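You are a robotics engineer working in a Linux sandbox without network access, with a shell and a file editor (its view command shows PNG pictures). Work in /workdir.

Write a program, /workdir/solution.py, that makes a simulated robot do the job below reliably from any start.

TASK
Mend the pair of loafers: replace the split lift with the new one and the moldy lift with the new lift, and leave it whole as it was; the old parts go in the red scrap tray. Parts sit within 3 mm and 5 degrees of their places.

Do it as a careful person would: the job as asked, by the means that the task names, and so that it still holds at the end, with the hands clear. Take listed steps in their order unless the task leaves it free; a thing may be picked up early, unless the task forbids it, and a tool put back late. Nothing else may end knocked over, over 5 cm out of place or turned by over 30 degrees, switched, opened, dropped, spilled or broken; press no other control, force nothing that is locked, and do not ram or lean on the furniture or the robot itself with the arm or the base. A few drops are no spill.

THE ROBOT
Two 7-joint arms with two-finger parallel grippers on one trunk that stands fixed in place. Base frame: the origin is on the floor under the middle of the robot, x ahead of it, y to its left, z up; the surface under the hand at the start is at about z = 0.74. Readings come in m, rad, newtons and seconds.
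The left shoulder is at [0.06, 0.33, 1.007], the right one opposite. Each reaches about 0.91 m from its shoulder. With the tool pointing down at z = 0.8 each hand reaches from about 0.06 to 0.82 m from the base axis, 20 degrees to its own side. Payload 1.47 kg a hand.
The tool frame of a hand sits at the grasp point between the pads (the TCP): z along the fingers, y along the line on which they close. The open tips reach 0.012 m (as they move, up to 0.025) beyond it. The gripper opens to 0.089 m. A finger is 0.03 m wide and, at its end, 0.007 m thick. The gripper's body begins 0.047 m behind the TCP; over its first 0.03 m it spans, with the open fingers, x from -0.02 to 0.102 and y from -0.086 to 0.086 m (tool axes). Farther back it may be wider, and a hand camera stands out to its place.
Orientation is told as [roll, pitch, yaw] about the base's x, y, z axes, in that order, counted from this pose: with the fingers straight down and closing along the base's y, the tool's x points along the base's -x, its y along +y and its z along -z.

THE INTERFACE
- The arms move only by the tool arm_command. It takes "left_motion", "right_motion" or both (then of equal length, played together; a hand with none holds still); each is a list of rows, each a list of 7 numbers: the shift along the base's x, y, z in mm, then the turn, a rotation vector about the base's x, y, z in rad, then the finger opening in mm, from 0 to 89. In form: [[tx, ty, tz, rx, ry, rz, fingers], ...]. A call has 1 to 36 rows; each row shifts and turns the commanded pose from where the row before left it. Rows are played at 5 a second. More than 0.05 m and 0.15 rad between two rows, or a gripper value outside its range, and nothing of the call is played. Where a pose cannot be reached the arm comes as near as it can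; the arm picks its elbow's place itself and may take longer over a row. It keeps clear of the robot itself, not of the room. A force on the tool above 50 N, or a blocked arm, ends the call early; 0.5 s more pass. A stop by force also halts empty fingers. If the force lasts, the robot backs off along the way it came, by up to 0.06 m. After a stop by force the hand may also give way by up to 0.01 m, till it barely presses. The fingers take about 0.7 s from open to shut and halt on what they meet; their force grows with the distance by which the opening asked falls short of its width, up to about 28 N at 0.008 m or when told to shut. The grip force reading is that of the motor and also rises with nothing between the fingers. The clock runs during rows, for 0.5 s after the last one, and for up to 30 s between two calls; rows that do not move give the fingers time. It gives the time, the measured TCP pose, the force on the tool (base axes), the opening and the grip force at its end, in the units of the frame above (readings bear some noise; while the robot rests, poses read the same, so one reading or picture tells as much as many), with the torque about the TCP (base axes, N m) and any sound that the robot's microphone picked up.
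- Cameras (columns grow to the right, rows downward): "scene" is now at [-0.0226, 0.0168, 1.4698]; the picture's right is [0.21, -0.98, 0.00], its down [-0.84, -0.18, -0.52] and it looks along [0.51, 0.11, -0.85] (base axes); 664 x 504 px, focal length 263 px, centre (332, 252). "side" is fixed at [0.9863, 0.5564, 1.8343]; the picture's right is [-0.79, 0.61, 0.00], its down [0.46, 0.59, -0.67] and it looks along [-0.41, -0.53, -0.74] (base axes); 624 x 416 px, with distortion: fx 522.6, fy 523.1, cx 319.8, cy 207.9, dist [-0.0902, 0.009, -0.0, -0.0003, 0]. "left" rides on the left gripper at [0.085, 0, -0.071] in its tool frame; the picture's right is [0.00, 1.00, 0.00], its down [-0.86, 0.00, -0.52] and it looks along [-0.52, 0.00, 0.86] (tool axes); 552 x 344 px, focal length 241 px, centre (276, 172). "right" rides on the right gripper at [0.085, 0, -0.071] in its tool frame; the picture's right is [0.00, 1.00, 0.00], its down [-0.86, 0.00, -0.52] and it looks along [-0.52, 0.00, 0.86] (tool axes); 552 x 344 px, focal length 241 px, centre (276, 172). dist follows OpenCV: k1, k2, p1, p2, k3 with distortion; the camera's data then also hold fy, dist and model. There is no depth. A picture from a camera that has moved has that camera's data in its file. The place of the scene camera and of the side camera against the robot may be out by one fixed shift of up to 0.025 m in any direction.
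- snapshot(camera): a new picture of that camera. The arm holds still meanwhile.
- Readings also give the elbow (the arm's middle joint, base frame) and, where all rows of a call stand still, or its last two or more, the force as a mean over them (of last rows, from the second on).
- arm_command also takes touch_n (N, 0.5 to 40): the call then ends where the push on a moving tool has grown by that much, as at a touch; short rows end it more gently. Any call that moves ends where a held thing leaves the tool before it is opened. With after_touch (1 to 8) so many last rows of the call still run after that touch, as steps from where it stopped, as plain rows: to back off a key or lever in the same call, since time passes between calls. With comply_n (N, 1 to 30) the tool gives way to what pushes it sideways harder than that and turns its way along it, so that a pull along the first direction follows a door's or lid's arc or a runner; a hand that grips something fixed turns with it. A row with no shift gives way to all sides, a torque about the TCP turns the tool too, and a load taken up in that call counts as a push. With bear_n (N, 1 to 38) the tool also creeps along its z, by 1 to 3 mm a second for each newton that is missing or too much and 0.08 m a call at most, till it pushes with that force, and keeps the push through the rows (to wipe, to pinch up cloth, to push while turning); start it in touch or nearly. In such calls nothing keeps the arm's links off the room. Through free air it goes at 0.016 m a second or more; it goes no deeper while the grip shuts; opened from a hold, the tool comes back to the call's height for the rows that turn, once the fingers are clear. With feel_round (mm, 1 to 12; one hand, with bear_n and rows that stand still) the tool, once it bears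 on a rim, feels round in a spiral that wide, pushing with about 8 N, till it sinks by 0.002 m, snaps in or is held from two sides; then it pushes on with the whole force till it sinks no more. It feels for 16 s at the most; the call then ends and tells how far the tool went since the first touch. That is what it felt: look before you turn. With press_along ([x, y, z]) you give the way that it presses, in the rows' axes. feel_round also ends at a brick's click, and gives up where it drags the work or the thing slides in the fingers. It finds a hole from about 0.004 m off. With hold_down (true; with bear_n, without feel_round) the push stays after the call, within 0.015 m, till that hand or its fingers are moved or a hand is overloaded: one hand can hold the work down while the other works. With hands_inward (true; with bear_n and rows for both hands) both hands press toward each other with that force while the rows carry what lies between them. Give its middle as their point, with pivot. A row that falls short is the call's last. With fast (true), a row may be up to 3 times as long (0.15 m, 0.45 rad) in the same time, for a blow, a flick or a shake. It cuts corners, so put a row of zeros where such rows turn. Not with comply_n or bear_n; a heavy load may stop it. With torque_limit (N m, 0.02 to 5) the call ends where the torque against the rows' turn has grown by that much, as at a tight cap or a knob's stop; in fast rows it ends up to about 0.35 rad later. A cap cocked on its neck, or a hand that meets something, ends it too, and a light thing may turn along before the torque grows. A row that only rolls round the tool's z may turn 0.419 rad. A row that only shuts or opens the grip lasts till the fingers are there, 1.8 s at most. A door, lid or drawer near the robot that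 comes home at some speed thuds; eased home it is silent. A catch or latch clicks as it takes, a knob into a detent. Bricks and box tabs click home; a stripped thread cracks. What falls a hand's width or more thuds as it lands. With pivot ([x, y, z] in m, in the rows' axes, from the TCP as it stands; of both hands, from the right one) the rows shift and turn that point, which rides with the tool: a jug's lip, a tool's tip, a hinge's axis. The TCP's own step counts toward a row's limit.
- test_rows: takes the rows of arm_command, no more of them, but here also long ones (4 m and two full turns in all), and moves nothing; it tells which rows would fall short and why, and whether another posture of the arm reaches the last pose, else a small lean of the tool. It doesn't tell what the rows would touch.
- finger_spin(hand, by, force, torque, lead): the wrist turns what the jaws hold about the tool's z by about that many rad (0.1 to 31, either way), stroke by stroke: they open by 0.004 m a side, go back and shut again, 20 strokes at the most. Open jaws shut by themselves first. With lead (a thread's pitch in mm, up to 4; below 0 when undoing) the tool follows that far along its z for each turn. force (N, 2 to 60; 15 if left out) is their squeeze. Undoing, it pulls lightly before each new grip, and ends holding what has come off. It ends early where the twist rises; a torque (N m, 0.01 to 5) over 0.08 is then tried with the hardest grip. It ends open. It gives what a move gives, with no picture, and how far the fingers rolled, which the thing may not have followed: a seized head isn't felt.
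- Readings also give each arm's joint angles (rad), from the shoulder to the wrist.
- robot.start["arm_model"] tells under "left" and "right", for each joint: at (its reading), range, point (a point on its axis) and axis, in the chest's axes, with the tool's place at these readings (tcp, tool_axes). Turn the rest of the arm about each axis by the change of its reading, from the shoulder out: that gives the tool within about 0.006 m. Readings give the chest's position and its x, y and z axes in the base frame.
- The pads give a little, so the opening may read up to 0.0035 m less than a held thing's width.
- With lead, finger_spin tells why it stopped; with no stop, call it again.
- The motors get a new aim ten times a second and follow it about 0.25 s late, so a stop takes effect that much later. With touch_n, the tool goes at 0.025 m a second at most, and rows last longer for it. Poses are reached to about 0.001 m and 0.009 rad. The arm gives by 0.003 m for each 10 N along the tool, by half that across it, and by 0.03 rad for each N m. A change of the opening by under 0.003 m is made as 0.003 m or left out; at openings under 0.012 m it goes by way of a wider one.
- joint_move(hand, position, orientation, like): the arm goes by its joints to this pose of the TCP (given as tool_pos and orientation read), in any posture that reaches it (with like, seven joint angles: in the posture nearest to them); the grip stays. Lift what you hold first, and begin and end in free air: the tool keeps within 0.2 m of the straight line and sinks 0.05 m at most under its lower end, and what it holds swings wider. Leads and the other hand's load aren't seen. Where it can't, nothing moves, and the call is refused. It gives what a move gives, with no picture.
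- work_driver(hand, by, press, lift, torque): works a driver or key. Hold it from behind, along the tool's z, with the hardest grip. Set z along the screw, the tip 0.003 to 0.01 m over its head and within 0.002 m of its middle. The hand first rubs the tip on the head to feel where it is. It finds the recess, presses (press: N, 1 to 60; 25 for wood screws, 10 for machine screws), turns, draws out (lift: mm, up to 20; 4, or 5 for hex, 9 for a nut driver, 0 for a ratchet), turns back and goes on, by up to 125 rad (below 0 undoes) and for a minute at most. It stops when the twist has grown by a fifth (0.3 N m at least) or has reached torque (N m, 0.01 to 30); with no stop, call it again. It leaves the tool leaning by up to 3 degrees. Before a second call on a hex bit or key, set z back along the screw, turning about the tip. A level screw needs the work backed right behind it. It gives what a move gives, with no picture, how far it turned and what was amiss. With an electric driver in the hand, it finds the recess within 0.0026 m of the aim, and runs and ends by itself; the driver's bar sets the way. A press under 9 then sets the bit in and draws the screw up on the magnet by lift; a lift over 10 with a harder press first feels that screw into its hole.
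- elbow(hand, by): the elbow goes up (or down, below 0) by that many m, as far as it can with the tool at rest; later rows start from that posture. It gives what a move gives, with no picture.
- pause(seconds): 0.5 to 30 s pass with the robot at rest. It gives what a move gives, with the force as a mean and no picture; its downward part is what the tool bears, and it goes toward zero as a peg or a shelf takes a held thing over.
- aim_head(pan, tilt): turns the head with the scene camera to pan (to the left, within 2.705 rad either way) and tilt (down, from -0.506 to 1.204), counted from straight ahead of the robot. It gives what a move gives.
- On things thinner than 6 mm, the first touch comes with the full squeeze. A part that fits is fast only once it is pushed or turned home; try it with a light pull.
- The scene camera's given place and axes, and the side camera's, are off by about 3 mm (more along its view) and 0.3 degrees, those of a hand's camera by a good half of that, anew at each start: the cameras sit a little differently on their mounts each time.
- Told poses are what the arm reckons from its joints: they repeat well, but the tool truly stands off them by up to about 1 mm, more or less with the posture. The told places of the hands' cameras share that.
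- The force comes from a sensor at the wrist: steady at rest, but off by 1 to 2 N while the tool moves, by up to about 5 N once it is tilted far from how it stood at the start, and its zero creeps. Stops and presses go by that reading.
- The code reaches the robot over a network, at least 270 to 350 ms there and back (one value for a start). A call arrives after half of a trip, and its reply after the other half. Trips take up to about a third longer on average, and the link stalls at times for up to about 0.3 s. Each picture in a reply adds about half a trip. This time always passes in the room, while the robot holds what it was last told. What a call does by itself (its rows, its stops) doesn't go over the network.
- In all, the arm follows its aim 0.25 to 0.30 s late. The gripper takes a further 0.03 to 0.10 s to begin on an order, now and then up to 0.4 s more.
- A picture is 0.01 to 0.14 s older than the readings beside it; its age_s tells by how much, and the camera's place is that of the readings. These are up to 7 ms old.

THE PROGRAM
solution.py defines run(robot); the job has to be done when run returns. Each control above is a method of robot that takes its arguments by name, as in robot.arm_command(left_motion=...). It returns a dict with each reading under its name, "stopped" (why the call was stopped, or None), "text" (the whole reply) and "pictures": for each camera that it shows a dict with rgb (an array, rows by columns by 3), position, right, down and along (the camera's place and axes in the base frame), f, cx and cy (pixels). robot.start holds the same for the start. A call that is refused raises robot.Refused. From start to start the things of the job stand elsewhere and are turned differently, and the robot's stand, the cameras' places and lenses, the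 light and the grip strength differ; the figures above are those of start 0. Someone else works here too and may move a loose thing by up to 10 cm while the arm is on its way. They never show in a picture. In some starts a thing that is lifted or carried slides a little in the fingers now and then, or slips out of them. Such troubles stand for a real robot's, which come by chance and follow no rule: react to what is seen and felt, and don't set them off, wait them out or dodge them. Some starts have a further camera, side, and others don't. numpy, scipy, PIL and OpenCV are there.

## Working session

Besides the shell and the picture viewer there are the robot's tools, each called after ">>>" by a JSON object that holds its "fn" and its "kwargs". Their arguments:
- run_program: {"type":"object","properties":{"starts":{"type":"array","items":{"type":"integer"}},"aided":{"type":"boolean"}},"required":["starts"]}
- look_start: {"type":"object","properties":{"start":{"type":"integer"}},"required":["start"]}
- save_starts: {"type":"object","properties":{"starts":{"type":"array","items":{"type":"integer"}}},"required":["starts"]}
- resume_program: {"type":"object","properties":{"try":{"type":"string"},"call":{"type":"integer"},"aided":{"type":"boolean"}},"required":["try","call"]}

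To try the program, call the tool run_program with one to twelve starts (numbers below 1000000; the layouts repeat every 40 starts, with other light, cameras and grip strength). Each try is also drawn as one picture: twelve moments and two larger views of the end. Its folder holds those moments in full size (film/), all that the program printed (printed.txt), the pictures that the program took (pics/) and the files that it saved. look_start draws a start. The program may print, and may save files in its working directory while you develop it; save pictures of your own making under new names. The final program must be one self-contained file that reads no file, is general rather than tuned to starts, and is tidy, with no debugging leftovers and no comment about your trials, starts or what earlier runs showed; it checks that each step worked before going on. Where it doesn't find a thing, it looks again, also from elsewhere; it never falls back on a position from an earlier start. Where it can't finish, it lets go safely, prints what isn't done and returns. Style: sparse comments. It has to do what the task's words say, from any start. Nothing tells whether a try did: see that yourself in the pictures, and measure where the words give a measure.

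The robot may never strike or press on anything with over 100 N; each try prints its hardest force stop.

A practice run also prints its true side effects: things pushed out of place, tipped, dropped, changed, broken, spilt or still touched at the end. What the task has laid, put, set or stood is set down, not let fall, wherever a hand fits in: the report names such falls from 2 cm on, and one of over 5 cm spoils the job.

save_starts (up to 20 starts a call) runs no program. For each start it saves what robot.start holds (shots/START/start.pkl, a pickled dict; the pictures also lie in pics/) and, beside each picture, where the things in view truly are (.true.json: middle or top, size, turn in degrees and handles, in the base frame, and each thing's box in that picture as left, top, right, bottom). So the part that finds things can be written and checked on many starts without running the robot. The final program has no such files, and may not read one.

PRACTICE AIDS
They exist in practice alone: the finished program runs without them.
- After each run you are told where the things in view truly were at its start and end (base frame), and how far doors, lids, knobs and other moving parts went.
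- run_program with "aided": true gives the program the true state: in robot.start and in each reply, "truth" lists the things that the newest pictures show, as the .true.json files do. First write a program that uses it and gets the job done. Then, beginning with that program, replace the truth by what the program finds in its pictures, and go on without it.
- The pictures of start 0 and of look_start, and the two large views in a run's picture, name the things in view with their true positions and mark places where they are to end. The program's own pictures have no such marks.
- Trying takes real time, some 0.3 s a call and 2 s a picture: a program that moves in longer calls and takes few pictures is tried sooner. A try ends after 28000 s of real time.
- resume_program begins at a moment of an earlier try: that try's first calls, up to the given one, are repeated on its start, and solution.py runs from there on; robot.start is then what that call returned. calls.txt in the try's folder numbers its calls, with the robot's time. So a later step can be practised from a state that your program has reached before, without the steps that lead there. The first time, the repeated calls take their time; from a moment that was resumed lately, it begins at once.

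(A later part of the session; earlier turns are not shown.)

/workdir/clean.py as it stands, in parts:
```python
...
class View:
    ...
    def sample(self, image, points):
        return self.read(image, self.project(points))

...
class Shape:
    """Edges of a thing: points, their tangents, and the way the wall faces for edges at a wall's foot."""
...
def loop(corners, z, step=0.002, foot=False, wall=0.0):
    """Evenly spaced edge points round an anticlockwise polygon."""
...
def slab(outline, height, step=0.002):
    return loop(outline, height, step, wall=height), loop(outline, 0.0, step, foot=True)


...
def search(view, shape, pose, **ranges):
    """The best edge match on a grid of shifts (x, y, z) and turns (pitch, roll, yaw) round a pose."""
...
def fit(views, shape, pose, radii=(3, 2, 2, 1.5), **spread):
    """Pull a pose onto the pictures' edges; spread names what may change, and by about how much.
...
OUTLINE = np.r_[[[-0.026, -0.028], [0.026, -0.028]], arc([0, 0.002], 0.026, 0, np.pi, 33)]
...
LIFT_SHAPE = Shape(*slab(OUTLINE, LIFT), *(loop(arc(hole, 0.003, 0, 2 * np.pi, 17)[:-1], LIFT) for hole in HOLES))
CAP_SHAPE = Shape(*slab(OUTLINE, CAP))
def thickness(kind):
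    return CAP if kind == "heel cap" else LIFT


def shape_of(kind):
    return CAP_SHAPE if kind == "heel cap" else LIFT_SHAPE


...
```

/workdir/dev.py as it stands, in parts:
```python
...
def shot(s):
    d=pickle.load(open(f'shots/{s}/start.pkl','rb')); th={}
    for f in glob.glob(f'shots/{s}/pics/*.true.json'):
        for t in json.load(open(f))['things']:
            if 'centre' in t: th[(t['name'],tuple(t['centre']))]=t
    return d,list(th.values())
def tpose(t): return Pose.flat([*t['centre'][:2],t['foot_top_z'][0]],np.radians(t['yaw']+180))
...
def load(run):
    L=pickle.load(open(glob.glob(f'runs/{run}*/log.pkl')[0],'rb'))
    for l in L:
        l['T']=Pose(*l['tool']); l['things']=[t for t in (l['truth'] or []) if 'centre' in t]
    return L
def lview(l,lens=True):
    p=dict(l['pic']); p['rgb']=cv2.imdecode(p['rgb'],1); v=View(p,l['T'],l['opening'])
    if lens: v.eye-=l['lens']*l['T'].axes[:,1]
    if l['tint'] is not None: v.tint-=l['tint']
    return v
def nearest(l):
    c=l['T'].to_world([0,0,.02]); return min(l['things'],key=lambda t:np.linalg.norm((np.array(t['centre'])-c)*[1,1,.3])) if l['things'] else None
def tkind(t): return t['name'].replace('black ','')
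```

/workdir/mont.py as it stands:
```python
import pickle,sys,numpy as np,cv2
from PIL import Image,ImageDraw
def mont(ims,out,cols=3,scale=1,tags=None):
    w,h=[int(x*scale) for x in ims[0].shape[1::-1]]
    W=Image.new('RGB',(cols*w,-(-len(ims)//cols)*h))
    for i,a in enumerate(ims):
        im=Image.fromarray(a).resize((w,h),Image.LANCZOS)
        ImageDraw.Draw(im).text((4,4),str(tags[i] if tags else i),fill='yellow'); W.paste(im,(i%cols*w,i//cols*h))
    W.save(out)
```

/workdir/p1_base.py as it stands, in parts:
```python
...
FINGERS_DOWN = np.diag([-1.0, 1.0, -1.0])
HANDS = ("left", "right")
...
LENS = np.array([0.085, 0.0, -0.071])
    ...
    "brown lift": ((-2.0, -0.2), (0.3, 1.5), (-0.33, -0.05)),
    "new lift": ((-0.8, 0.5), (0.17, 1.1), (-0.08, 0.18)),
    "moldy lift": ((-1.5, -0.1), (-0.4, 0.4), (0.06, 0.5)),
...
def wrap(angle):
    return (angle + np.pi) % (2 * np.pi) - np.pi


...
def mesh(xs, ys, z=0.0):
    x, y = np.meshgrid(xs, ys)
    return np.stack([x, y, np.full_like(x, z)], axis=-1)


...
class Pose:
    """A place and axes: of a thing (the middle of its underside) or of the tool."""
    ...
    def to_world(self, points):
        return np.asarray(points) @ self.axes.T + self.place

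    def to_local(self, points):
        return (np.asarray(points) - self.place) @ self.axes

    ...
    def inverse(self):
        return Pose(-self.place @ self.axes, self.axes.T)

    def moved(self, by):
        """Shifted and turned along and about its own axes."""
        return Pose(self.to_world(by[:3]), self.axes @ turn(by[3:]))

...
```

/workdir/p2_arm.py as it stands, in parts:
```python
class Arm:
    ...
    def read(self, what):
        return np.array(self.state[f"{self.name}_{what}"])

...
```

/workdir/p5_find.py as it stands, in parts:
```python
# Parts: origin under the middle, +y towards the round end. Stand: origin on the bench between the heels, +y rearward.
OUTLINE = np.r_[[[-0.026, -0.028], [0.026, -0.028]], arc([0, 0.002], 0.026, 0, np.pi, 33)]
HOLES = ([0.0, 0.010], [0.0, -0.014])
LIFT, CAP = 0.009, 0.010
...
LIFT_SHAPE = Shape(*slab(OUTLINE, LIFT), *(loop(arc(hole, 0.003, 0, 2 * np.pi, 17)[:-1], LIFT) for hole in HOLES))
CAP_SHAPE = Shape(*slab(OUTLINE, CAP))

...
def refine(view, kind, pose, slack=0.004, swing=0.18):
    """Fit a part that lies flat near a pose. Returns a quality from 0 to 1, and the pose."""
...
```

View /workdir/v/a.png

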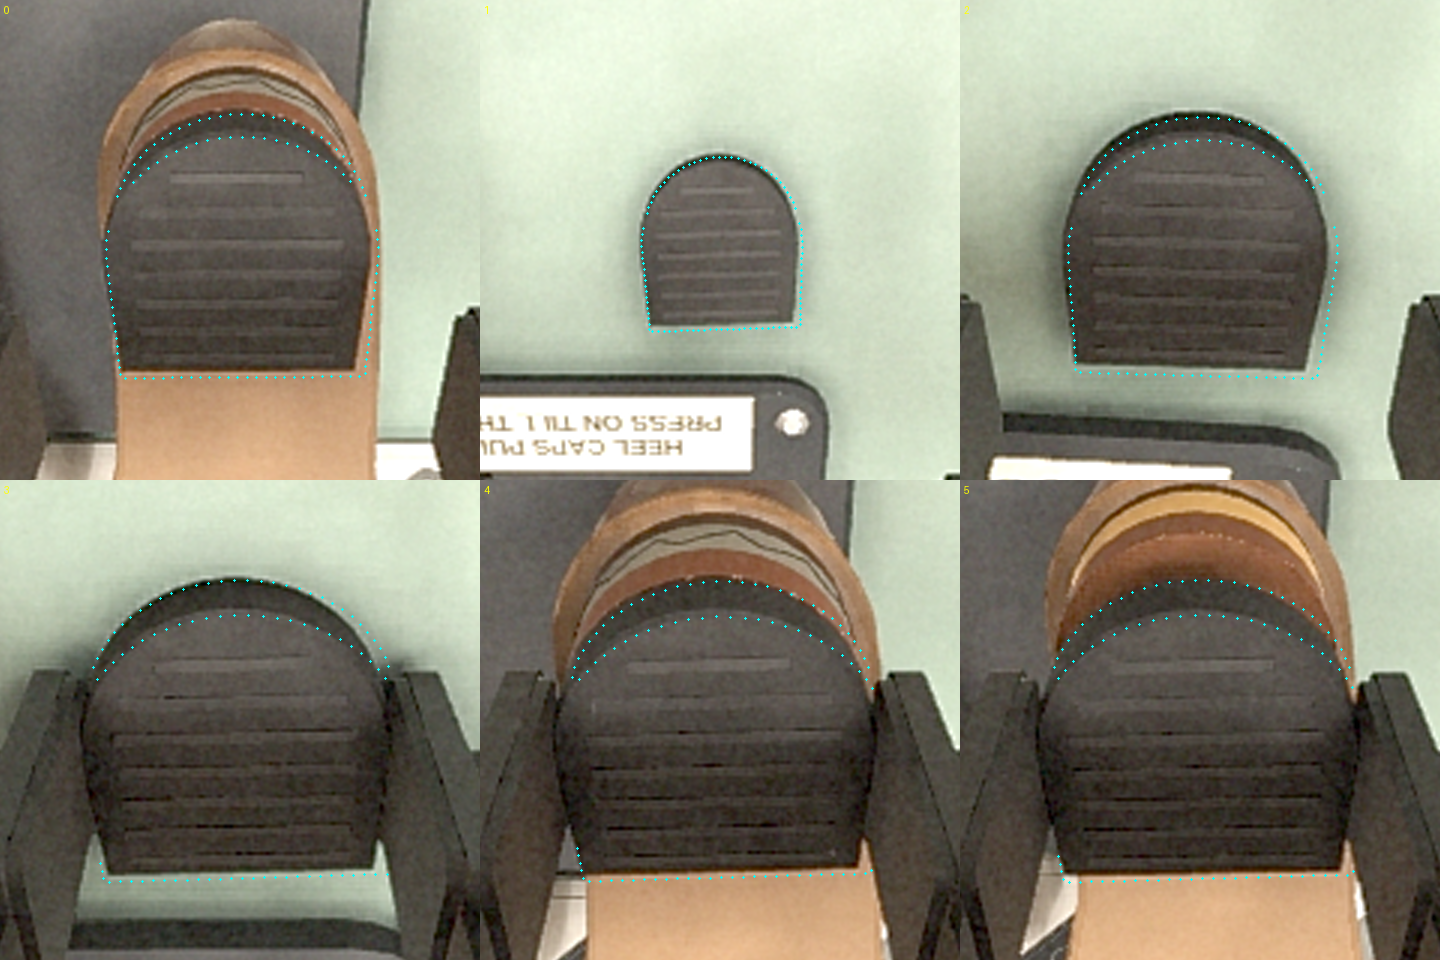

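```bash
cd /workdir; cat > t.py <<'E'
from dev import *
L=load('014')
ims=[]
for i,kind in ((27,'heel cap'),(26,'heel cap'),(7,'heel cap'),(17,'new lift'),(22,'brown lift'),(41,'new lift'),(45,'new lift'),(50,'brown lift')):
    l=L[i]; v=lview(l,False); t=[t for t in l['things'] if kind in t['name']]; t=min(t,key=lambda t:np.linalg.norm(np.array(t['centre'][:2])-l['T'].place[:2]))
    p=tpose(t)
    g=p.to_world(mesh(np.arange(-.036,.036,.0002),np.arange(.036,-.036,-.0002),thickness(kind)))
    im=np.clip(v.sample(v.rgb,g),0,255)
    if 'cap' in kind: im=np.clip(255*(im/160)**0.6,0,255)
    im=np.ascontiguousarray(im.astype(np.uint8))
    for x,y,_ in loop(OUTLINE,0)[0]: cv2.circle(im,(int(round((x+.036)/.0002)),int(round((.036-y)/.0002))),1,(0,255,255),-1)
    ims.append(im)
mont(ims,'v/a.png',4)
E
python t.py
```

```text
(no output)
```

View /workdir/v/a.png

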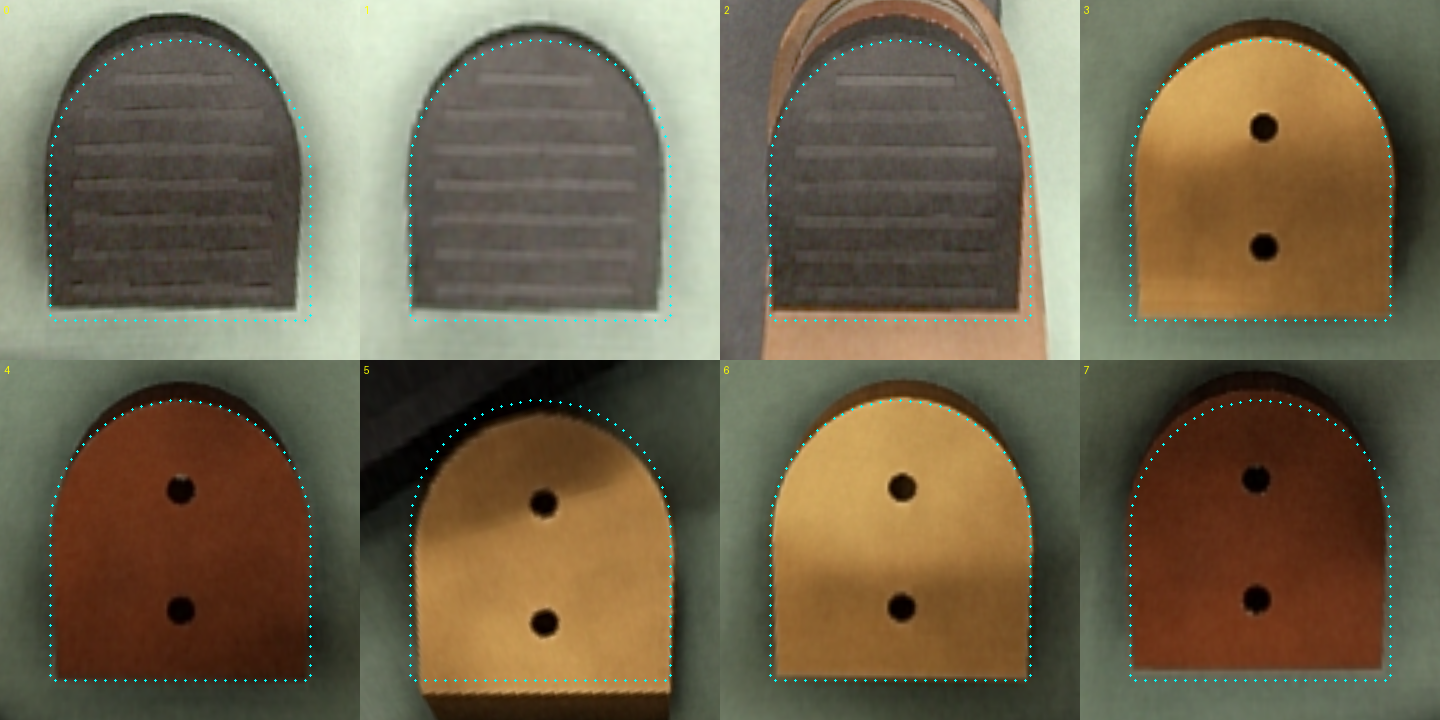

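```bash
cd /workdir; cat > t.py <<'E'
from dev import *
L=load('014')
def edge(prof,xs,x0,w=.003):
    d=np.linalg.norm(np.gradient(prof,axis=0),axis=1); m=np.abs(xs-x0)<w
    k=np.argmax(d*m); s=slice(k-4,k+5); return (xs[s]*d[s]**3).sum()/(d[s]**3).sum()
for i,kind in ((27,'heel cap'),(26,'heel cap'),(7,'heel cap'),(31,'heel cap'),(17,'new lift'),(16,'new lift'),(22,'brown lift'),(21,'brown lift'),(41,'new lift'),(45,'new lift'),(50,'brown lift')):
    l=L[i]; v=lview(l,False); t=[t for t in l['things'] if kind in t['name']]; t=min(t,key=lambda t:np.linalg.norm(np.array(t['centre'][:2])-l['T'].place[:2]))
    p=tpose(t); xs=np.arange(-.036,.036,.0001)
    im=v.sample(v.tone,p.to_world(mesh(xs,xs,thickness(kind))))
    ws=[]
    for y in (-.024,-.018,-.012,-.006,0,.003,.008):
        k=np.argmin(abs(xs-y)); pr=im[k-8:k+9].mean(0); ws.append(1000*(edge(pr,xs,.0255)-edge(pr,xs,-.0255)))
    k=len(xs)//2; pr=im[:,k+30:k+50].mean(1)
    a=edge(pr,xs,-.028,.004); b=edge(pr,xs,a+.0555,.0015)
    print(i,kind,np.round(ws,1),'len',round(1000*(b-a),1),'front',round(1000*a,1),'h',round(v.eye[2]-p.place[2],3))
E
python t.py
```

```text
27 heel cap [49.2 49.6 50.4 51.  51.5 51.2 50.2] len 55.2 front -25.9 h 0.125
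26 heel cap [49.4 50.5 50.1 50.2 52.1 51.7 49.7] len 56.1 front -25.4 h 0.235
7 heel cap [49.2 49.9 50.3 51.1 51.5 51.5 51.7] len 55.2 front -26.3 h 0.125
31 heel cap [49.7 50.  50.2 51.3 53.3 52.8 51.7] len 54.6 front -25.9 h 0.125
17 new lift [50.3 50.9 51.4 51.9 52.2 51.6 50. ] len 55.1 front -27.0 h 0.125
16 new lift [50.7 50.8 51.6 51.5 52.  51.9 49.9] len 55.7 front -27.1 h 0.184
22 brown lift [50.1 50.7 51.3 51.6 51.9 51.3 49.2] len 55.6 front -27.8 h 0.125
21 brown lift [50.3 50.5 50.3 51.8 52.2 51.5 49.1] len 56.9 front -27.7 h 0.235
41 new lift [50.5 51.  51.4 51.7 51.4 50.8 48. ] len 55.8 front -30.6 h 0.109
45 new lift [50.8 51.  51.3 51.7 52.1 51.6 50. ] len 55.4 front -27.3 h 0.125
50 brown lift [49.6 50.2 51.1 51.4 51.6 51.5 50.7] len 55.8 front -25.9 h 0.125
```

```bash
cd /workdir; cat > t.py <<'E'
from dev import *
L=load('014')
last=None
for i,l in enumerate(L):
    r=[(t['name'],t['centre'],t['yaw'],t['size']) for t in l['things'] if 'tray' in t['name'] or (t['name'] in('split lift','moldy lift') and t['centre'][2]<.8)]
    if r and r!=last: print(i,l['tag'],r); last=r
ims=[lview(L[i]).rgb.astype(np.uint8) for i in (15,39,43,62)]
mont(ims,'v/a.png',2,1.3)
E
python t.py; sed -n '1,3p' runs/014_start0/calls.txt | cut -c1-300; wc -l runs/014_start0/calls.txt
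```

```text
0 view_from [('red scrap tray', [0.35, 0.12, 0.752], -180.0, [0.15, 0.09, 0.024])]
16 find_again [('split lift', [0.329, 0.121, 0.748], -179.0, [0.052, 0.056, 0.009])]
19 put_on [('split lift', [0.329, 0.121, 0.748], -179.0, [0.052, 0.056, 0.009]), ('red scrap tray', [0.35, 0.12, 0.752], -180.0, [0.15, 0.09, 0.024])]
21 find_again [('split lift', [0.329, 0.121, 0.748], -179.0, [0.052, 0.056, 0.009])]
24 put_on [('split lift', [0.329, 0.121, 0.748], -179.0, [0.052, 0.056, 0.009]), ('red scrap tray', [0.35, 0.12, 0.752], -180.0, [0.15, 0.09, 0.024])]
40 find_again [('split lift', [0.33, 0.124, 0.748], -179.0, [0.052, 0.056, 0.009]), ('moldy lift', [0.385, 0.123, 0.748], -93.0, [0.052, 0.056, 0.009]), ('red scrap tray', [0.36, 0.122, 0.752], 179.0, [0.15, 0.09, 0.024])]
1 3.7 s joint_move
2 7.5 s joint_move
3 9.3 s joint_move
286 runs/014_start0/calls.txt
```

View /workdir/v/a.png

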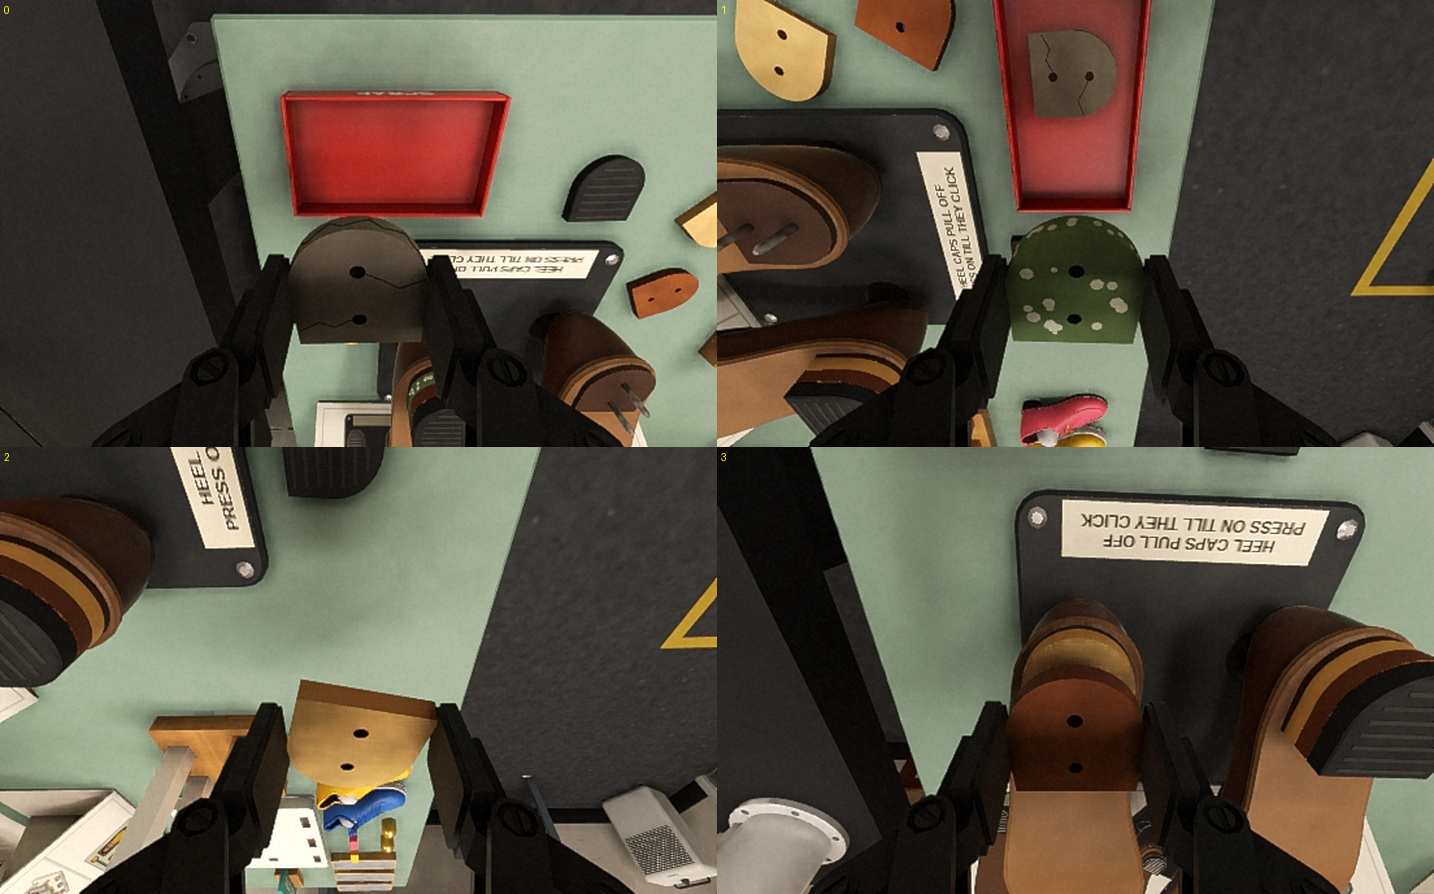

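```bash
cd /workdir; python - <<'E'
import re
s=open('p5_find.py').read()
s=s.replace("OUTLINE = np.r_[[[-0.026, -0.028], [0.026, -0.028]], arc","OUTLINE = np.r_[[[-0.025, -0.028], [0.025, -0.028]], arc")
s=s.replace("CAP_SHAPE = Shape(*slab(OUTLINE, CAP))","CAP_SHAPE = Shape(loop(OUTLINE * 0.986, CAP, wall=CAP), loop(OUTLINE, 0.0, foot=True))")
open('p5_find.py','w').write(s)
s=open('p1_base.py').read()
s=s.replace('"new lift": ((-0.8, 0.5), (0.17, 1.1), (-0.08, 0.18)),','"new lift": ((-1.3, 0.5), (0.17, 1.1), (-0.08, 0.18)),')
open('p1_base.py','w').write(s)
E
cat > t.py <<'E'
from dev import *
L=load('014')
rng=np.random.default_rng(0)
for i,l in enumerate(L):
    if l['tag'] not in('take_off','close','find_again'): continue
    v=lview(l,False); t=nearest(l)
    if l['tag']!='find_again': t=max([x for x in l['things'] if ('lift' in x['name'] or 'cap' in x['name']) and np.linalg.norm(np.array(x['centre'][:2])-l['T'].place[:2])<.02],key=lambda x:x['centre'][2])
    p=tpose(t); k=tkind(t)
    out=[]
    for n in range(3):
        q,f=refine(v,k,p.moved([*rng.normal(0,.0015,2),0,0,0,rng.normal(0,.04)]))
        d=l['T'].axes.T@(f.place-p.place); out.append([q,1000*d[0],1000*d[1],np.degrees(wrap(f.yaw-p.yaw))])
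    out=np.array(out); print(i,l['tag'][:5],k[:5],np.round(out.mean(0),2),np.round(out.std(0),2))
E
python t.py
```

```text
7 take_ heel  [ 0.73  0.99 -1.06  0.2 ] [0.01 0.01 0.01 0.03]
8 close heel  [ 0.47  1.07 -1.27 -0.11] [0.01 0.05 0.27 0.41]
10 take_ brown [ 0.77  1.15 -1.08 -0.18] [0.   0.   0.   0.01]
11 close brown [ 0.54  1.14 -0.92 -0.19] [0.   0.   0.01 0.01]
13 take_ split [ 0.59  1.07 -0.58 -0.2 ] [0.   0.01 0.   0.02]
14 close split [ 0.42  1.23 -0.89 -0.29] [0.01 0.   0.01 0.03]
16 find_ new l [ 0.84  0.47  1.   -0.18] [0.   0.   0.01 0.05]
17 find_ new l [0.85 0.44 0.76 0.19] [0.01 0.   0.   0.02]
18 close new l [0.72 0.35 1.25 0.34] [0.01 0.   0.02 0.04]
21 find_ brown [ 0.9   0.03  0.51 -0.08] [0.   0.   0.   0.03]
22 find_ brown [ 0.84 -0.14  0.18  0.04] [0.02 0.01 0.02 0.04]
23 close brown [ 0.61  0.09 -1.06  0.71] [0.01 0.   0.01 0.03]
26 find_ heel  [ 0.97  0.98 -1.05 -0.16] [0.   0.   0.   0.03]
27 find_ heel  [ 0.63  1.83 -1.47 -0.07] [0.02 0.09 0.01 0.03]
28 close heel  [ 0.41  1.02 -1.66 -0.5 ] [0.01 0.02 1.73 0.78]
31 take_ heel  [ 0.61  1.3  -0.91 -0.56] [0.03 0.08 0.03 0.13]
32 close heel  [ 0.47  1.31 -0.33 -0.58] [0.   0.   0.01 0.05]
34 take_ brown [ 0.78  1.25 -1.25 -0.02] [0.   0.   0.   0.02]
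35 close brown [ 0.49  1.05 -1.32 -0.23] [0.   0.01 0.05 0.04]
37 take_ moldy [ 0.61  1.32 -1.5  -0.07] [0.   0.01 0.   0.02]
38 close moldy [ 0.36  1.28 -1.45 -0.19] [0.   0.   0.   0.06]
40 find_ new l [0.96 2.37 0.42 0.32] [0.01 0.   0.   0.02]
41 find_ new l [0.95 2.66 0.02 0.35] [0. 0. 0. 0.]
42 close new l [ 0.8   2.32 -0.09 -0.29] [0.   0.   0.   0.02]
44 find_ new l [ 0.85  0.3   0.45 -0.51] [0.01 0.   0.   0.02]
45 find_ new l [ 0.89  0.43  0.42 -0.56] [0.01 0.   0.   0.01]
46 close new l [0.72 0.05 1.05 0.04] [0.   0.01 0.01 0.02]
49 find_ brown [ 0.87  2.44 -0.73  0.74] [0.   0.   0.01 0.04]
50 find_ brown [ 0.85  2.02 -0.83  0.34] [0.01 0.   0.02 0.03]
51 close brown [ 0.72  1.68 -1.13 -0.36] [0.01 0.   0.01 0.03]
```

```bash
cd /workdir; cat > t.py <<'E'
from dev import *
L=load('014')
ref=None
def six(v,k,p):
    p=search(v,shape_of(k),p,y=np.linspace(-.008,.008,13),z=np.linspace(-.008,.004,7),pitch=np.linspace(-.3,.3,11))
    return fit([v],shape_of(k),p,x=.0005,y=.005,z=.005,pitch=.2,yaw=.03)
def rel(a,b):
    d=a.inverse()@b; return np.r_[1000*d.place,np.degrees(Rotation.from_matrix(d.axes).as_rotvec())]
for i,l in enumerate(L[:54]):
    if not l['held']: continue
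    l['lens']=-.0011
    v=lview(l); k=l['held'][0]
    if l['tag']=='close':
        t=max([x for x in l['things'] if ('lift' in x['name'] or 'cap' in x['name']) and np.linalg.norm(np.array(x['centre'][:2])-l['T'].place[:2])<.02],key=lambda x:x['centre'][2])
        q,f=refine(v,k,tpose(t)); 
        if 'cap' in k:
            f=f.moved([-(f.to_local(l['T'].place)[0])*-1,0,0,0,0,0]); f,q=fit([v],CAP_SHAPE,f,y=.005,yaw=.1)
        ref=l['T'].inverse()@f
    t0=time.time(); p,s=six(v,k,l['T']@ref)
    print(i,l['tag'][:5],k[:5],round(s,2),np.round(rel(l['T']@ref,p),1),round(time.time()-t0,2))
E
python t.py
```

```text
8 close heel  0.77 [-0.2  2.  -0.9 -7.9 -0.   0. ] 0.02
9 park heel  0.63 [ -0.3  -3.3  -8.1 -16.6   0.    0.1] 0.02
11 close brown 0.78 [-0.  -0.9 -1.  -0.6 -0.   0. ] 0.02
12 park brown 0.85 [ 0.5 -3.  -1.5 -1.   0.  -0.2] 0.02
14 close split 0.68 [ 0.  -0.3 -0.4 -0.1 -0.  -0.1] 0.02
15 scrap split 0.85 [ 0.  -2.  -2.  -1.2 -0.  -0.6] 0.02
18 close new l 0.81 [-0.1 -1.4 -1.8 -1.  -0.  -0.5] 0.02
19 put_o new l 0.64 [-1.2  1.7  0.3  0.6  0.  -0.1] 0.02
23 close brown 0.86 [-0.  -1.8 -2.2 -1.4 -0.  -0.8] 0.02
24 put_o brown 0.83 [-0.6 -0.7 -1.5 -1.  -0.  -0.4] 0.02
28 close heel  0.87 [-0.1 -5.5 -5.8 -4.7 -0.  -0. ] 0.02
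29 put_o heel  0.63 [-0.2 -3.2 -3.1 -2.8 -0.  -0.1] 0.02
32 close heel  0.77 [-0.5  1.8 -1.1 -7.9  0.   0.2] 0.02
33 park heel  0.53 [  0.1  -5.   -7.5 -15.    0.    0.3] 0.02
35 close brown 0.79 [ 0.1 -1.  -1.2 -0.6 -0.   0.3] 0.02
36 park brown 0.79 [ 0.6 -0.7 -1.9 -1.3  0.   0.4] 0.02
38 close moldy 0.66 [  0.2  -2.9  -6.  -12.2   0.    0. ] 0.02
39 scrap moldy 0.41 [ 0.2  3.7  1.5 -0.1  0.   0.3] 0.02
42 close new l 0.86 [-0.  0. -0.  0.  0.  0.] 0.02
43 park new l 0.86 [-0.8  0.1 -0.6  0.1  0.  -0. ] 0.02
46 close new l 0.82 [-0.2 -1.3 -1.5 -1.2 -0.  -0.3] 0.02
47 put_o new l 0.83 [-1.5  0.4 -0.8 -0.7  0.   0.4] 0.02
51 close brown 0.87 [ 0.1 -1.2 -1.4 -0.8 -0.  -0.1] 0.02
52 put_o brown 0.83 [-0.2 -2.4 -1.7 -1.1 -0.  -0.2] 0.02
53 put_o brown 0.84 [-0.3 -2.6 -1.5 -1.2 -0.  -0.3] 0.02
```

```bash
cd /workdir; cat > t.py <<'E'
from dev import *
L=load('014')
ims=[]
for i in (18,19,46,47,51,52):
    l=L[i]; v=lview(l,False)
    im=np.clip(255*(v.rgb/255)**.6,0,255).astype(np.uint8)[150:290,190:360]
    im=cv2.resize(im,None,fx=3,fy=3,interpolation=cv2.INTER_CUBIC)
    for x in (276-58,276,276+58): cv2.line(im,(int((x-190)*3),0),(int((x-190)*3),420),(0,255,255),1)
    ims.append(im); print(i,l['opening'],l['pic'].get('age_s'),l['T'].to_local(l['pic']['position']).round(4))
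mont(ims,'v/a.png',2)
E
python t.py
```

```text
18 0.0521 0.038 [ 0.0842  0.0005 -0.0705]
19 0.0521 0.037 [ 0.0851 -0.001  -0.0703]
46 0.0521 0.039 [ 0.084   0.0003 -0.0705]
47 0.0521 0.044 [ 0.0851 -0.0012 -0.0707]
51 0.0521 0.043 [ 0.0861 -0.0007 -0.0706]
52 0.0521 0.05 [ 0.0852 -0.0009 -0.0703]
```

View /workdir/v/a.png

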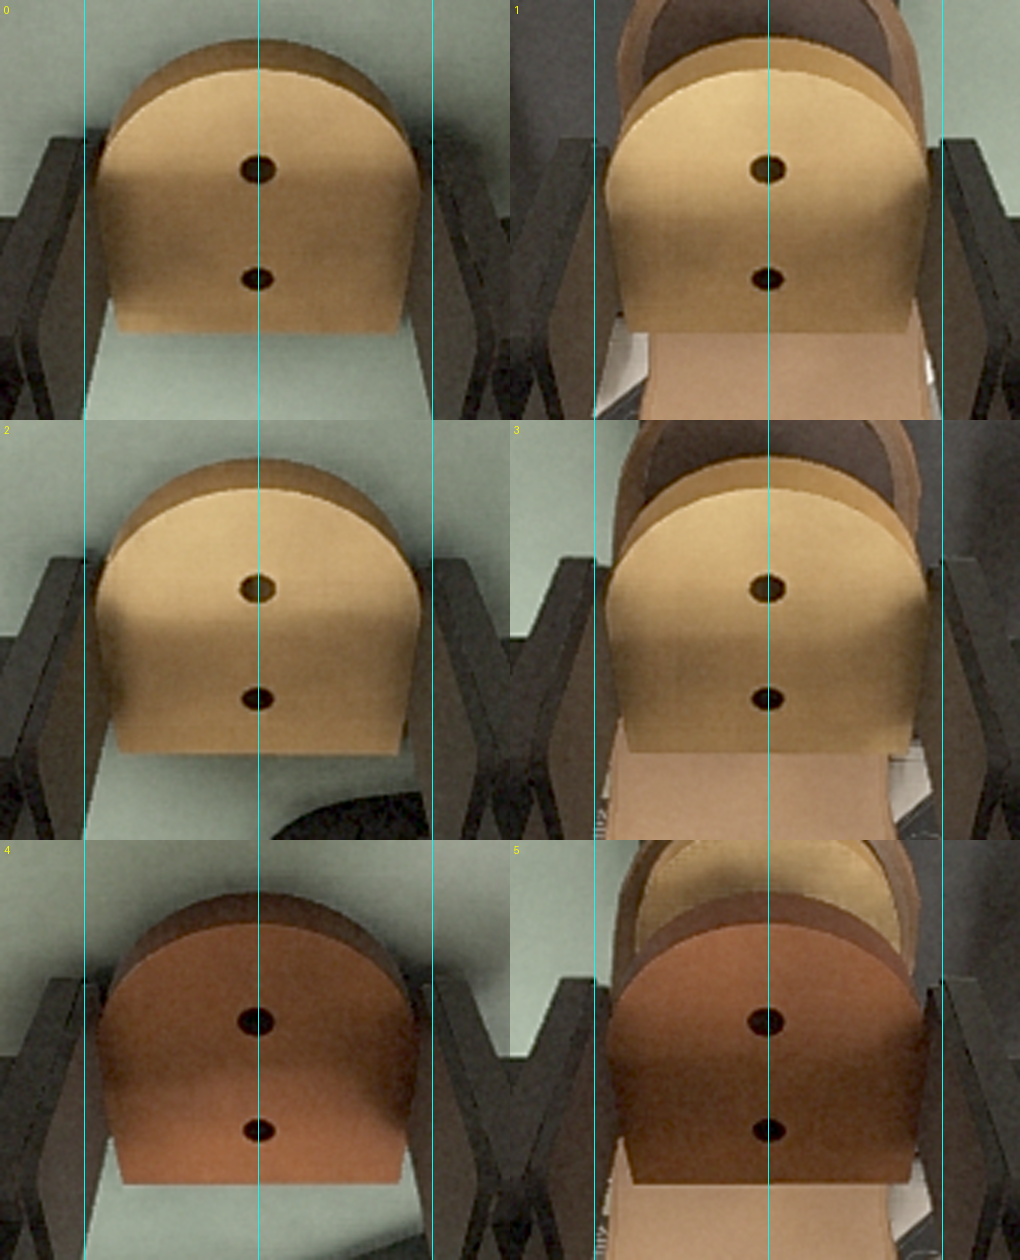

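```bash
cd /workdir; cat > t.py <<'E'
from dev import *
L=load('014')
NOM=np.array([[0,1,0],[-.857,0,-.515],[-.515,0,.857]])
for i in (0,1,2,3,5,7,9,12,16,18,19,21,36,40,43,46,47,51):
    l=L[i]; T=l['T']; p=l['pic']
    ax=np.array([p['right'],p['down'],p['along']])
    loc=T.to_local(p['position']); w=np.array(p['position'])-T.to_world(LENS)
    R=ax@T.axes
    rv=Rotation.from_matrix(R.T@NOM).as_rotvec()
    print(i,round(np.degrees(T.yaw)),round(T.lean,2),'tool',np.round(1000*(loc-LENS),2),'world',np.round(1000*w,2),'rot tool',np.round(np.degrees(rv),2),'rot world',np.round(np.degrees(T.axes@rv),2))
print({k:v for k,v in L[0]['pic'].items() if k!='rgb'})
for s in range(8):
    d,_=shot(s)
    for h in HANDS:
        T=Pose(d[h+'_tool_pos'],Rotation.from_euler('xyz',d[h+'_orientation']).as_matrix()@FINGERS_DOWN); p=d['pictures'][h]
        R=np.array([p['right'],p['down'],p['along']])@T.axes
        print(s,h,np.round(1000*T.to_local(p['position']),1),np.round(R[2],4),p['f'],p['cx'],p['cy'],p['rgb'].shape)
E
python t.py
```

```text
0 157 0.45 tool [-0.95  0.51  0.21] world [-0.9  -0.18 -0.6 ] rot tool [-0.08 -0.28 -0.05] rot world [0.02 0.29 0.01]
1 158 0.45 tool [-0.68  0.16  0.12] world [-0.58  0.07 -0.4 ] rot tool [-0.06 -0.25 -0.05] rot world [0.03 0.26 0.02]
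2 90 0.45 tool [-0.05  1.06  0.43] world [-1.06 -0.14 -0.41] rot tool [-0.12 -0.03 -0.07] rot world [0.03 0.14 0.01]
3 90 0.45 tool [-0.46  1.06  0.35] world [-1.06  0.26 -0.51] rot tool [-0.13 -0.01 -0.06] rot world [ 0.01  0.14 -0.  ]
5 112 0.45 tool [-0.85  1.01  0.22] world [-1.19  0.23 -0.57] rot tool [-0.04 -0.08 -0.06] rot world [0.05 0.09 0.03]
7 -90 -0.0 tool [ 0.12 -1.16  0.61] world [-1.16  0.13 -0.61] rot tool [ 0.12 -0.2  -0.06] rot world [-0.2   0.12  0.06]
9 -90 0.0 tool [ 0.24 -1.5   1.17] world [-1.5   0.24 -1.17] rot tool [ 0.11 -0.2   0.04] rot world [-0.2   0.11 -0.04]
12 -150 -0.0 tool [-1.38 -0.6   0.33] world [-1.49 -0.17 -0.33] rot tool [-0.08 -0.16 -0.02] rot world [-0.14  0.1   0.02]
16 142 -0.0 tool [-1.05  0.67  0.75] world [-1.24  0.12 -0.74] rot tool [-0.09 -0.17 -0.04] rot world [0.03 0.19 0.04]
18 143 -0.0 tool [-0.82  0.53  0.46] world [-0.98  0.07 -0.46] rot tool [-0.09 -0.18  0.02] rot world [ 0.04  0.2  -0.02]
19 -92 -0.0 tool [ 0.09 -1.    0.73] world [-0.99  0.13 -0.73] rot tool [ 0.17 -0.19  0.  ] rot world [-0.18  0.18 -0.  ]
21 -150 -0.0 tool [-1.07 -0.56  0.63] world [-1.21 -0.05 -0.63] rot tool [-0.04 -0.13 -0.06] rot world [-0.1   0.1   0.06]
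36 -30 0.0 tool [ 1.08 -0.68  0.5 ] world [-1.28 -0.05 -0.5 ] rot tool [ 0.11 -0.14 -0.08] rot world [-0.17 -0.06  0.08]
40 -16 -0.2 tool [ 0.74  0.19 -0.16] world [-0.67  0.39  0.01] rot tool [ 0.25 -0.1  -0.02] rot world [-0.27 -0.03 -0.03]
43 -1 -0.2 tool [1.44 0.92 0.22] world [-1.35  0.95 -0.5 ] rot tool [ 0.15 -0.06 -0.05] rot world [-0.16 -0.06  0.02]
46 165 -0.0 tool [-1.    0.29  0.5 ] world [-1.04 -0.02 -0.5 ] rot tool [-0.08 -0.19  0.01] rot world [-0.03  0.2  -0.01]
47 -88 0.0 tool [ 0.1 -1.2  0.3] world [-1.2   0.06 -0.3 ] rot tool [ 0.   -0.2  -0.01] rot world [-0.2  -0.01  0.01]
51 -33 -0.0 tool [ 1.08 -0.66  0.43] world [-1.26  0.03 -0.43] rot tool [ 0.11 -0.04 -0.  ] rot world [-0.12  0.02  0.  ]
{'position': array([0.4992, 0.04  , 1.1797]), 'right': array([-0.385 , -0.9229,  0.0034]), 'down': array([-0.9186,  0.3836,  0.0958]), 'along': array([-0.0897,  0.0338, -0.9954]), 'f': 241.4, 'cx': 276.0, 'cy': 172.0, 'age_s': 0.05}
0 left [ 86.3   0.1 -70.4] [-0.5162 -0.0009  0.8565] 241.4 276.0 172.0 (344, 552, 3)
0 right [ 84.9  -0.3 -71.2] [-0.5158 -0.0009  0.8567] 241.4 276.0 172.0 (344, 552, 3)
1 left [ 84.4   0.7 -70.3] [-5.161e-01 -3.000e-04  8.566e-01] 241.4 276.0 172.0 (344, 552, 3)
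1 right [ 85.5   0.1 -71.1] [-5.17e-01 -6.00e-04  8.56e-01] 241.4 276.0 172.0 (344, 552, 3)
2 left [ 85.9   0.8 -70.3] [-5.163e-01 -3.000e-04  8.564e-01] 241.4 276.0 172.0 (344, 552, 3)
2 right [ 84.8   0.1 -71.1] [-0.5177 -0.0015  0.8556] 241.4 276.0 172.0 (344, 552, 3)
3 left [ 84.2  -0.1 -70.3] [-0.5164  0.0013  0.8564] 241.4 276.0 172.0 (344, 552, 3)
3 right [ 85.1   0.1 -71.2] [-0.5169  0.0009  0.8561] 241.4 276.0 172.0 (344, 552, 3)
4 left [ 85.    1.3 -70.3] [-5.174e-01 -3.000e-04  8.557e-01] 241.4 276.0 172.0 (344, 552, 3)
4 right [ 85.   -0.1 -71.3] [-5.177e-01 -2.000e-04  8.555e-01] 241.4 276.0 172.0 (344, 552, 3)
5 left [ 84.   -0.8 -70.5] [-0.516  -0.0013  0.8566] 241.4 276.0 172.0 (344, 552, 3)
5 right [ 85.2   0.3 -71.3] [-0.5166 -0.0021  0.8562] 241.4 276.0 172.0 (344, 552, 3)
6 left [ 85.8   1.4 -70. ] [-5.166e-01  1.000e-04  8.562e-01] 241.4 276.0 172.0 (344, 552, 3)
6 right [ 84.9   0.2 -71.2] [-5.171e-01  2.000e-04  8.560e-01] 241.4 276.0 172.0 (344, 552, 3)
7 left [ 85.7  -0.9 -70.5] [-5.171e-01  7.000e-04  8.559e-01] 241.4 276.0 172.0 (344, 552, 3)
7 right [ 84.7   0.1 -71.1] [-5.171e-01  8.000e-04  8.558e-01] 241.4 276.0 172.0 (344, 552, 3)
```

```bash
cd /workdir; cat > t.py <<'E'
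from dev import *
ims=[];tags=[]
for s in range(12):
    d,_=shot(s)
    for h in ('left',):
        im=np.asarray(d['pictures'][h]['rgb']).astype(np.float32)
        im=np.clip(255*(im/255)**.55,0,255).astype(np.uint8)
        a=np.hstack([im[195:255,135:195],im[195:255,357:417]])
        a=cv2.resize(a,None,fx=4,fy=4,interpolation=cv2.INTER_CUBIC)
        for x in (120,360): cv2.line(a,(x,0),(x,240),(0,255,255),1)
        cv2.line(a,(0,80),(480,80),(0,255,255),1)
        ims.append(a); tags.append(f"{s} {d[h+'_opening']}")
mont(ims,'v/a.png',3,1,tags)
E
python t.py
```

```text
(no output)
```

View /workdir/v/a.png

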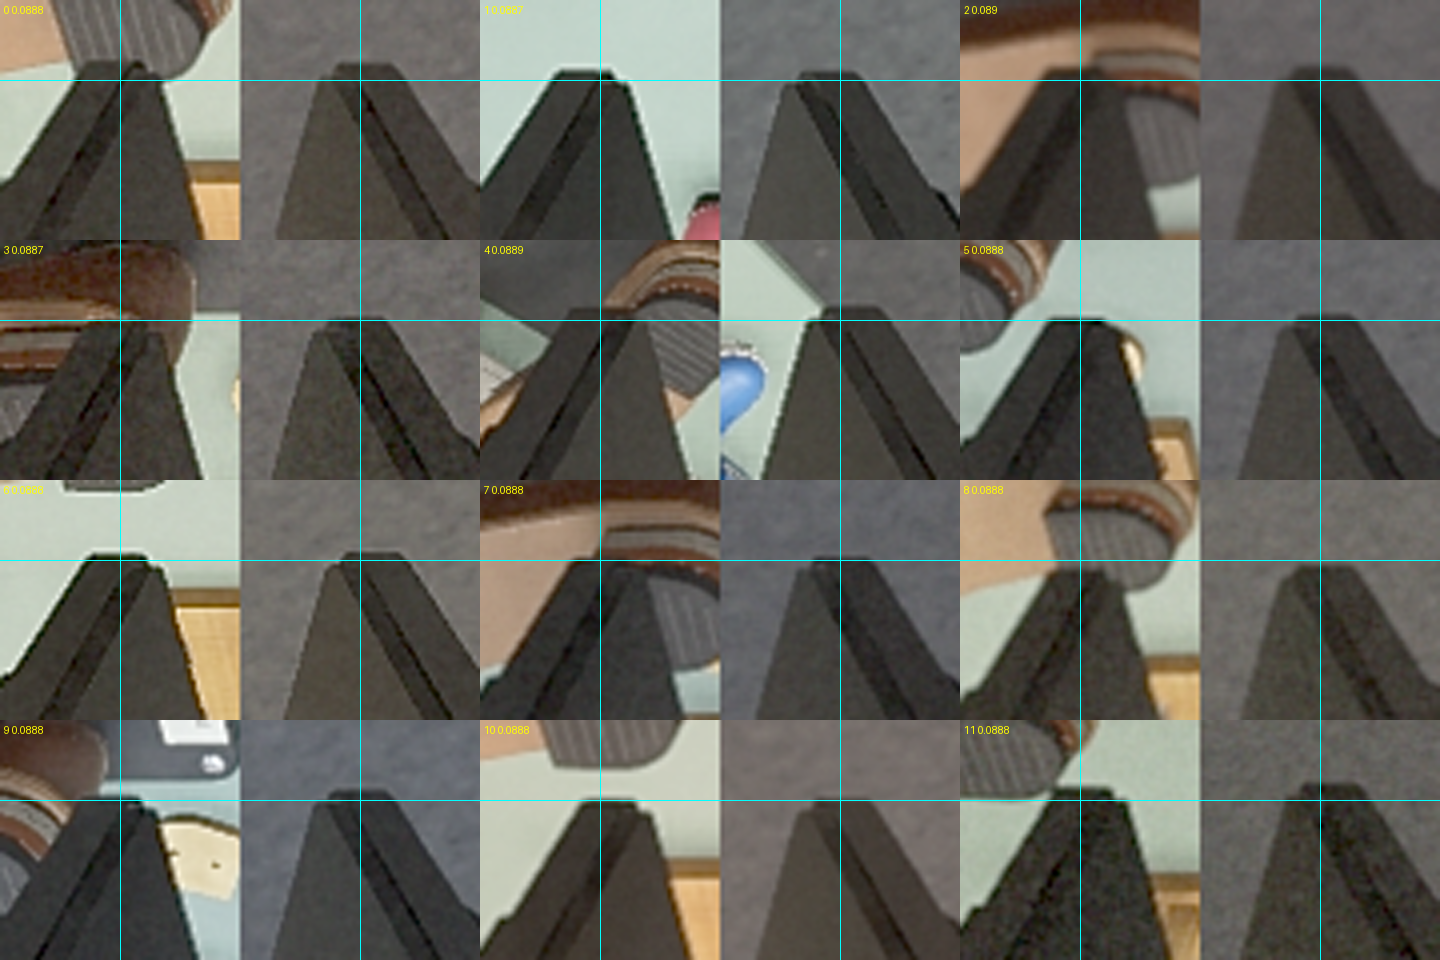

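```bash
cd /workdir; grep -n "snapshot" e*.py lib0.py | head -5; cat > t.py <<'E'
from dev import *
L=load('014')
a=np.radians(31.1); MA=np.array([[0,1,0],[-np.cos(a),0,-np.sin(a)],[-np.sin(a),0,np.cos(a)]])
off=np.zeros(3)
def rv(l):
    v=lview(l,False); v.eye=l['T'].to_world(LENS+off); v.axes=MA@l['T'].axes.T; return v
def rel(a,b):
    d=a.inverse()@b; return np.r_[1000*d.place,np.degrees(Rotation.from_matrix(d.axes).as_rotvec())]
def top(l): return max([x for x in l['things'] if ('lift' in x['name'] or 'cap' in x['name']) and np.linalg.norm(np.array(x['centre'][:2])-l['T'].place[:2])<.02],key=lambda x:x['centre'][2])
res=[]
for i,l in enumerate(L):
    if l['tag']=='close' and 'lift' in l['held'][0] and i!=42:
        v=rv(l); p=tpose(top(l)); q,f=refine(v,l['held'][0],p); g,s=fit([v],LIFT_SHAPE,f,x=.003,y=.005,z=.003,yaw=.05)
        r=[(l['T'].inverse()@g).place[1],g.place[2]-p.place[2]]; print(i,l['held'][0],np.round(1000*np.array(r),2),round(s,2)); res.append(r)
off=np.array([0,-res[0][0],res[0][1]]); print(off)
for i,l in enumerate(L[:54]):
    if not l['held']: continue
    v=rv(l); k=l['held'][0]; sh=shape_of(k)
    if l['tag']=='close':
        p=tpose(top(l)); 
        if i!=42: p=p.moved([p.to_local(l['T'].place)[0],0,0,0,0,0])
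        f=search(v,sh,p,y=np.linspace(-.006,.006,13),yaw=np.linspace(-.06,.06,5)); f,q=fit([v],sh,f,y=.005,yaw=.1)
        ref=l['T'].inverse()@f; print('   truth',np.round(rel(tpose(top(l)),f),1))
    f=search(v,sh,l['T']@ref,y=np.linspace(-.008,.008,17)); f,s=fit([v],sh,f,y=.005,yaw=.1)
    print(i,l['tag'][:5],k[:5],round(s,2),np.round(rel(l['T']@ref,f)[[1,5]],2),'aim',np.round(rel(Pose(*l['aim']),l['T']),1))
E
python t.py
```

```text
e_full.py:13:        r=robot.snapshot(camera='left'); LOG.append((tag,r['pictures']['left'],A.measured(),float(A.read('opening')),r['truth']))
lib0.py:23:        r=s.r.snapshot(camera=c); s.log.append((tag,c,r,s.last)); pickle.dump(s.log,open('log.pkl','wb')); return r['pictures'][c]
11 brown lift [-0.02 -0.1 ] 0.79
14 split lift [-0.01  0.21] 0.68
18 new lift [-0.  -0.5] 0.8
23 brown lift [-0.07 -0.32] 0.89
35 brown lift [-0.03 -0.07] 0.74
38 moldy lift [0.19 0.04] 0.71
46 new lift [0.06 0.04] 0.85
51 brown lift [-0.05  0.02] 0.88
[ 0.00000000e+00  2.15353157e-05 -1.03594228e-04]
   truth [-0.   1.   0.   0.   0.   0.1]
8 close heel  0.6 [-0.03  0.08] aim [ 0.1  0.3 -0.4 -0.4  0.  -0.1]
9 park heel  0.55 [ 0.32 -0.04] aim [ 0.4  0.2 -0.1 -0.   0.1 -0. ]
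   truth [ 0.3  0.7  0.   0.   0.  -0.2]
11 close brown 0.79 [-0. -0.] aim [ 0.2  0.1  0.5 -0.  -0.1 -0.1]
12 park brown 0.83 [-0.06  0.09] aim [ 0.4 -0.1  0.6  0.2 -0.  -0.2]
   truth [ 0.4  0.6  0.   0.   0.  -0.3]
14 close split 0.68 [ 0. -0.] aim [-0.2  0.2  0.4 -0.2 -0.1 -0. ]
15 scrap split 0.81 [-0.03 -0.06] aim [ 0.2 -0.1 -0.3 -0.1  0.1  0.1]
   truth [0.6 1.  0.  0.  0.  0.2]
18 close new l 0.85 [-0.    0.04] aim [-0.3 -0.2 -0.3  0.  -0.2  0.1]
19 put_o new l 0.88 [0.02 0.1 ] aim [ 0.1  0.2 -0.3  0.1  0.1  0.1]
   truth [-0.3  0.5  0.   0.   0.   0. ]
23 close brown 0.89 [-0.   -0.01] aim [ 0.2  0.1 -0.1  0.   0.  -0.2]
24 put_o brown 0.85 [0.04 0.07] aim [ 0.2 -0.   0.1 -0.2 -0.   0.1]
   truth [ 0.1  0.6  0.   0.   0.  -0.8]
28 close heel  0.47 [-0.01  0.06] aim [-0.4  0.2 -0.4 -0.1  0.1  0.1]
29 put_o heel  0.58 [-0.41  0.15] aim [ 0.3  0.1  0.2 -0.1  0.1  0.2]
   truth [ 0.4  0.6  0.   0.   0.  -0.6]
32 close heel  0.59 [-0.   -0.04] aim [-0.3 -1.  -0.   0.3 -0.  -0.1]
33 park heel  0.48 [-0.18  0.57] aim [ 0.5  0.1  0.  -0.  -0.1 -0.2]
   truth [-0.   0.6  0.   0.   0.  -0.1]
35 close brown 0.75 [-0. -0.] aim [-0.  -0.2 -0.4  0.  -0.1  0.1]
36 park brown 0.77 [-0.12  0.22] aim [ 0.   0.2  0.1  0.1  0.1 -0.1]
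   truth [-0.2  0.8  0.   0.   0.   0. ]
38 close moldy 0.73 [ 0.   -0.02] aim [ 0.  -0.3 -0.1 -0.1  0.1 -0.1]
39 scrap moldy 0.77 [-0.08 -0.08] aim [-0.1 -0.  -0.1  0.1  0.  -0.1]
   truth [ 0.  -0.8  0.   0.   0.   0.3]
42 close new l 0.85 [ 0.   -0.02] aim [ 0.1  0.   0.1 -0.1 -0.2 -0. ]
43 park new l 0.88 [ 0.13 -0.36] aim [-0.5  0.1  0.2 -0.3  0.2  0.1]
   truth [ 0.6  0.8  0.   0.   0.  -0.1]
46 close new l 0.83 [-0. -0.] aim [-0.  -0.1 -0.4  0.1 -0.  -0.3]
47 put_o new l 0.86 [0.11 0.59] aim [ 0.1 -0.3  0.6 -0.1  0.  -0.1]
   truth [-0.1  0.   0.   0.   0.  -0.6]
51 close brown 0.85 [-0.   -0.02] aim [-0.2 -0.2  0.2  0.3 -0.1  0.1]
52 put_o brown 0.82 [ 0.01 -0.01] aim [ 0.3 -0.  -0.6  0.  -0.2  0. ]
53 put_o brown 0.81 [-0.04 -0.16] aim [ 0.2 -0.2  0.3  0.  -0.1  0. ]
```

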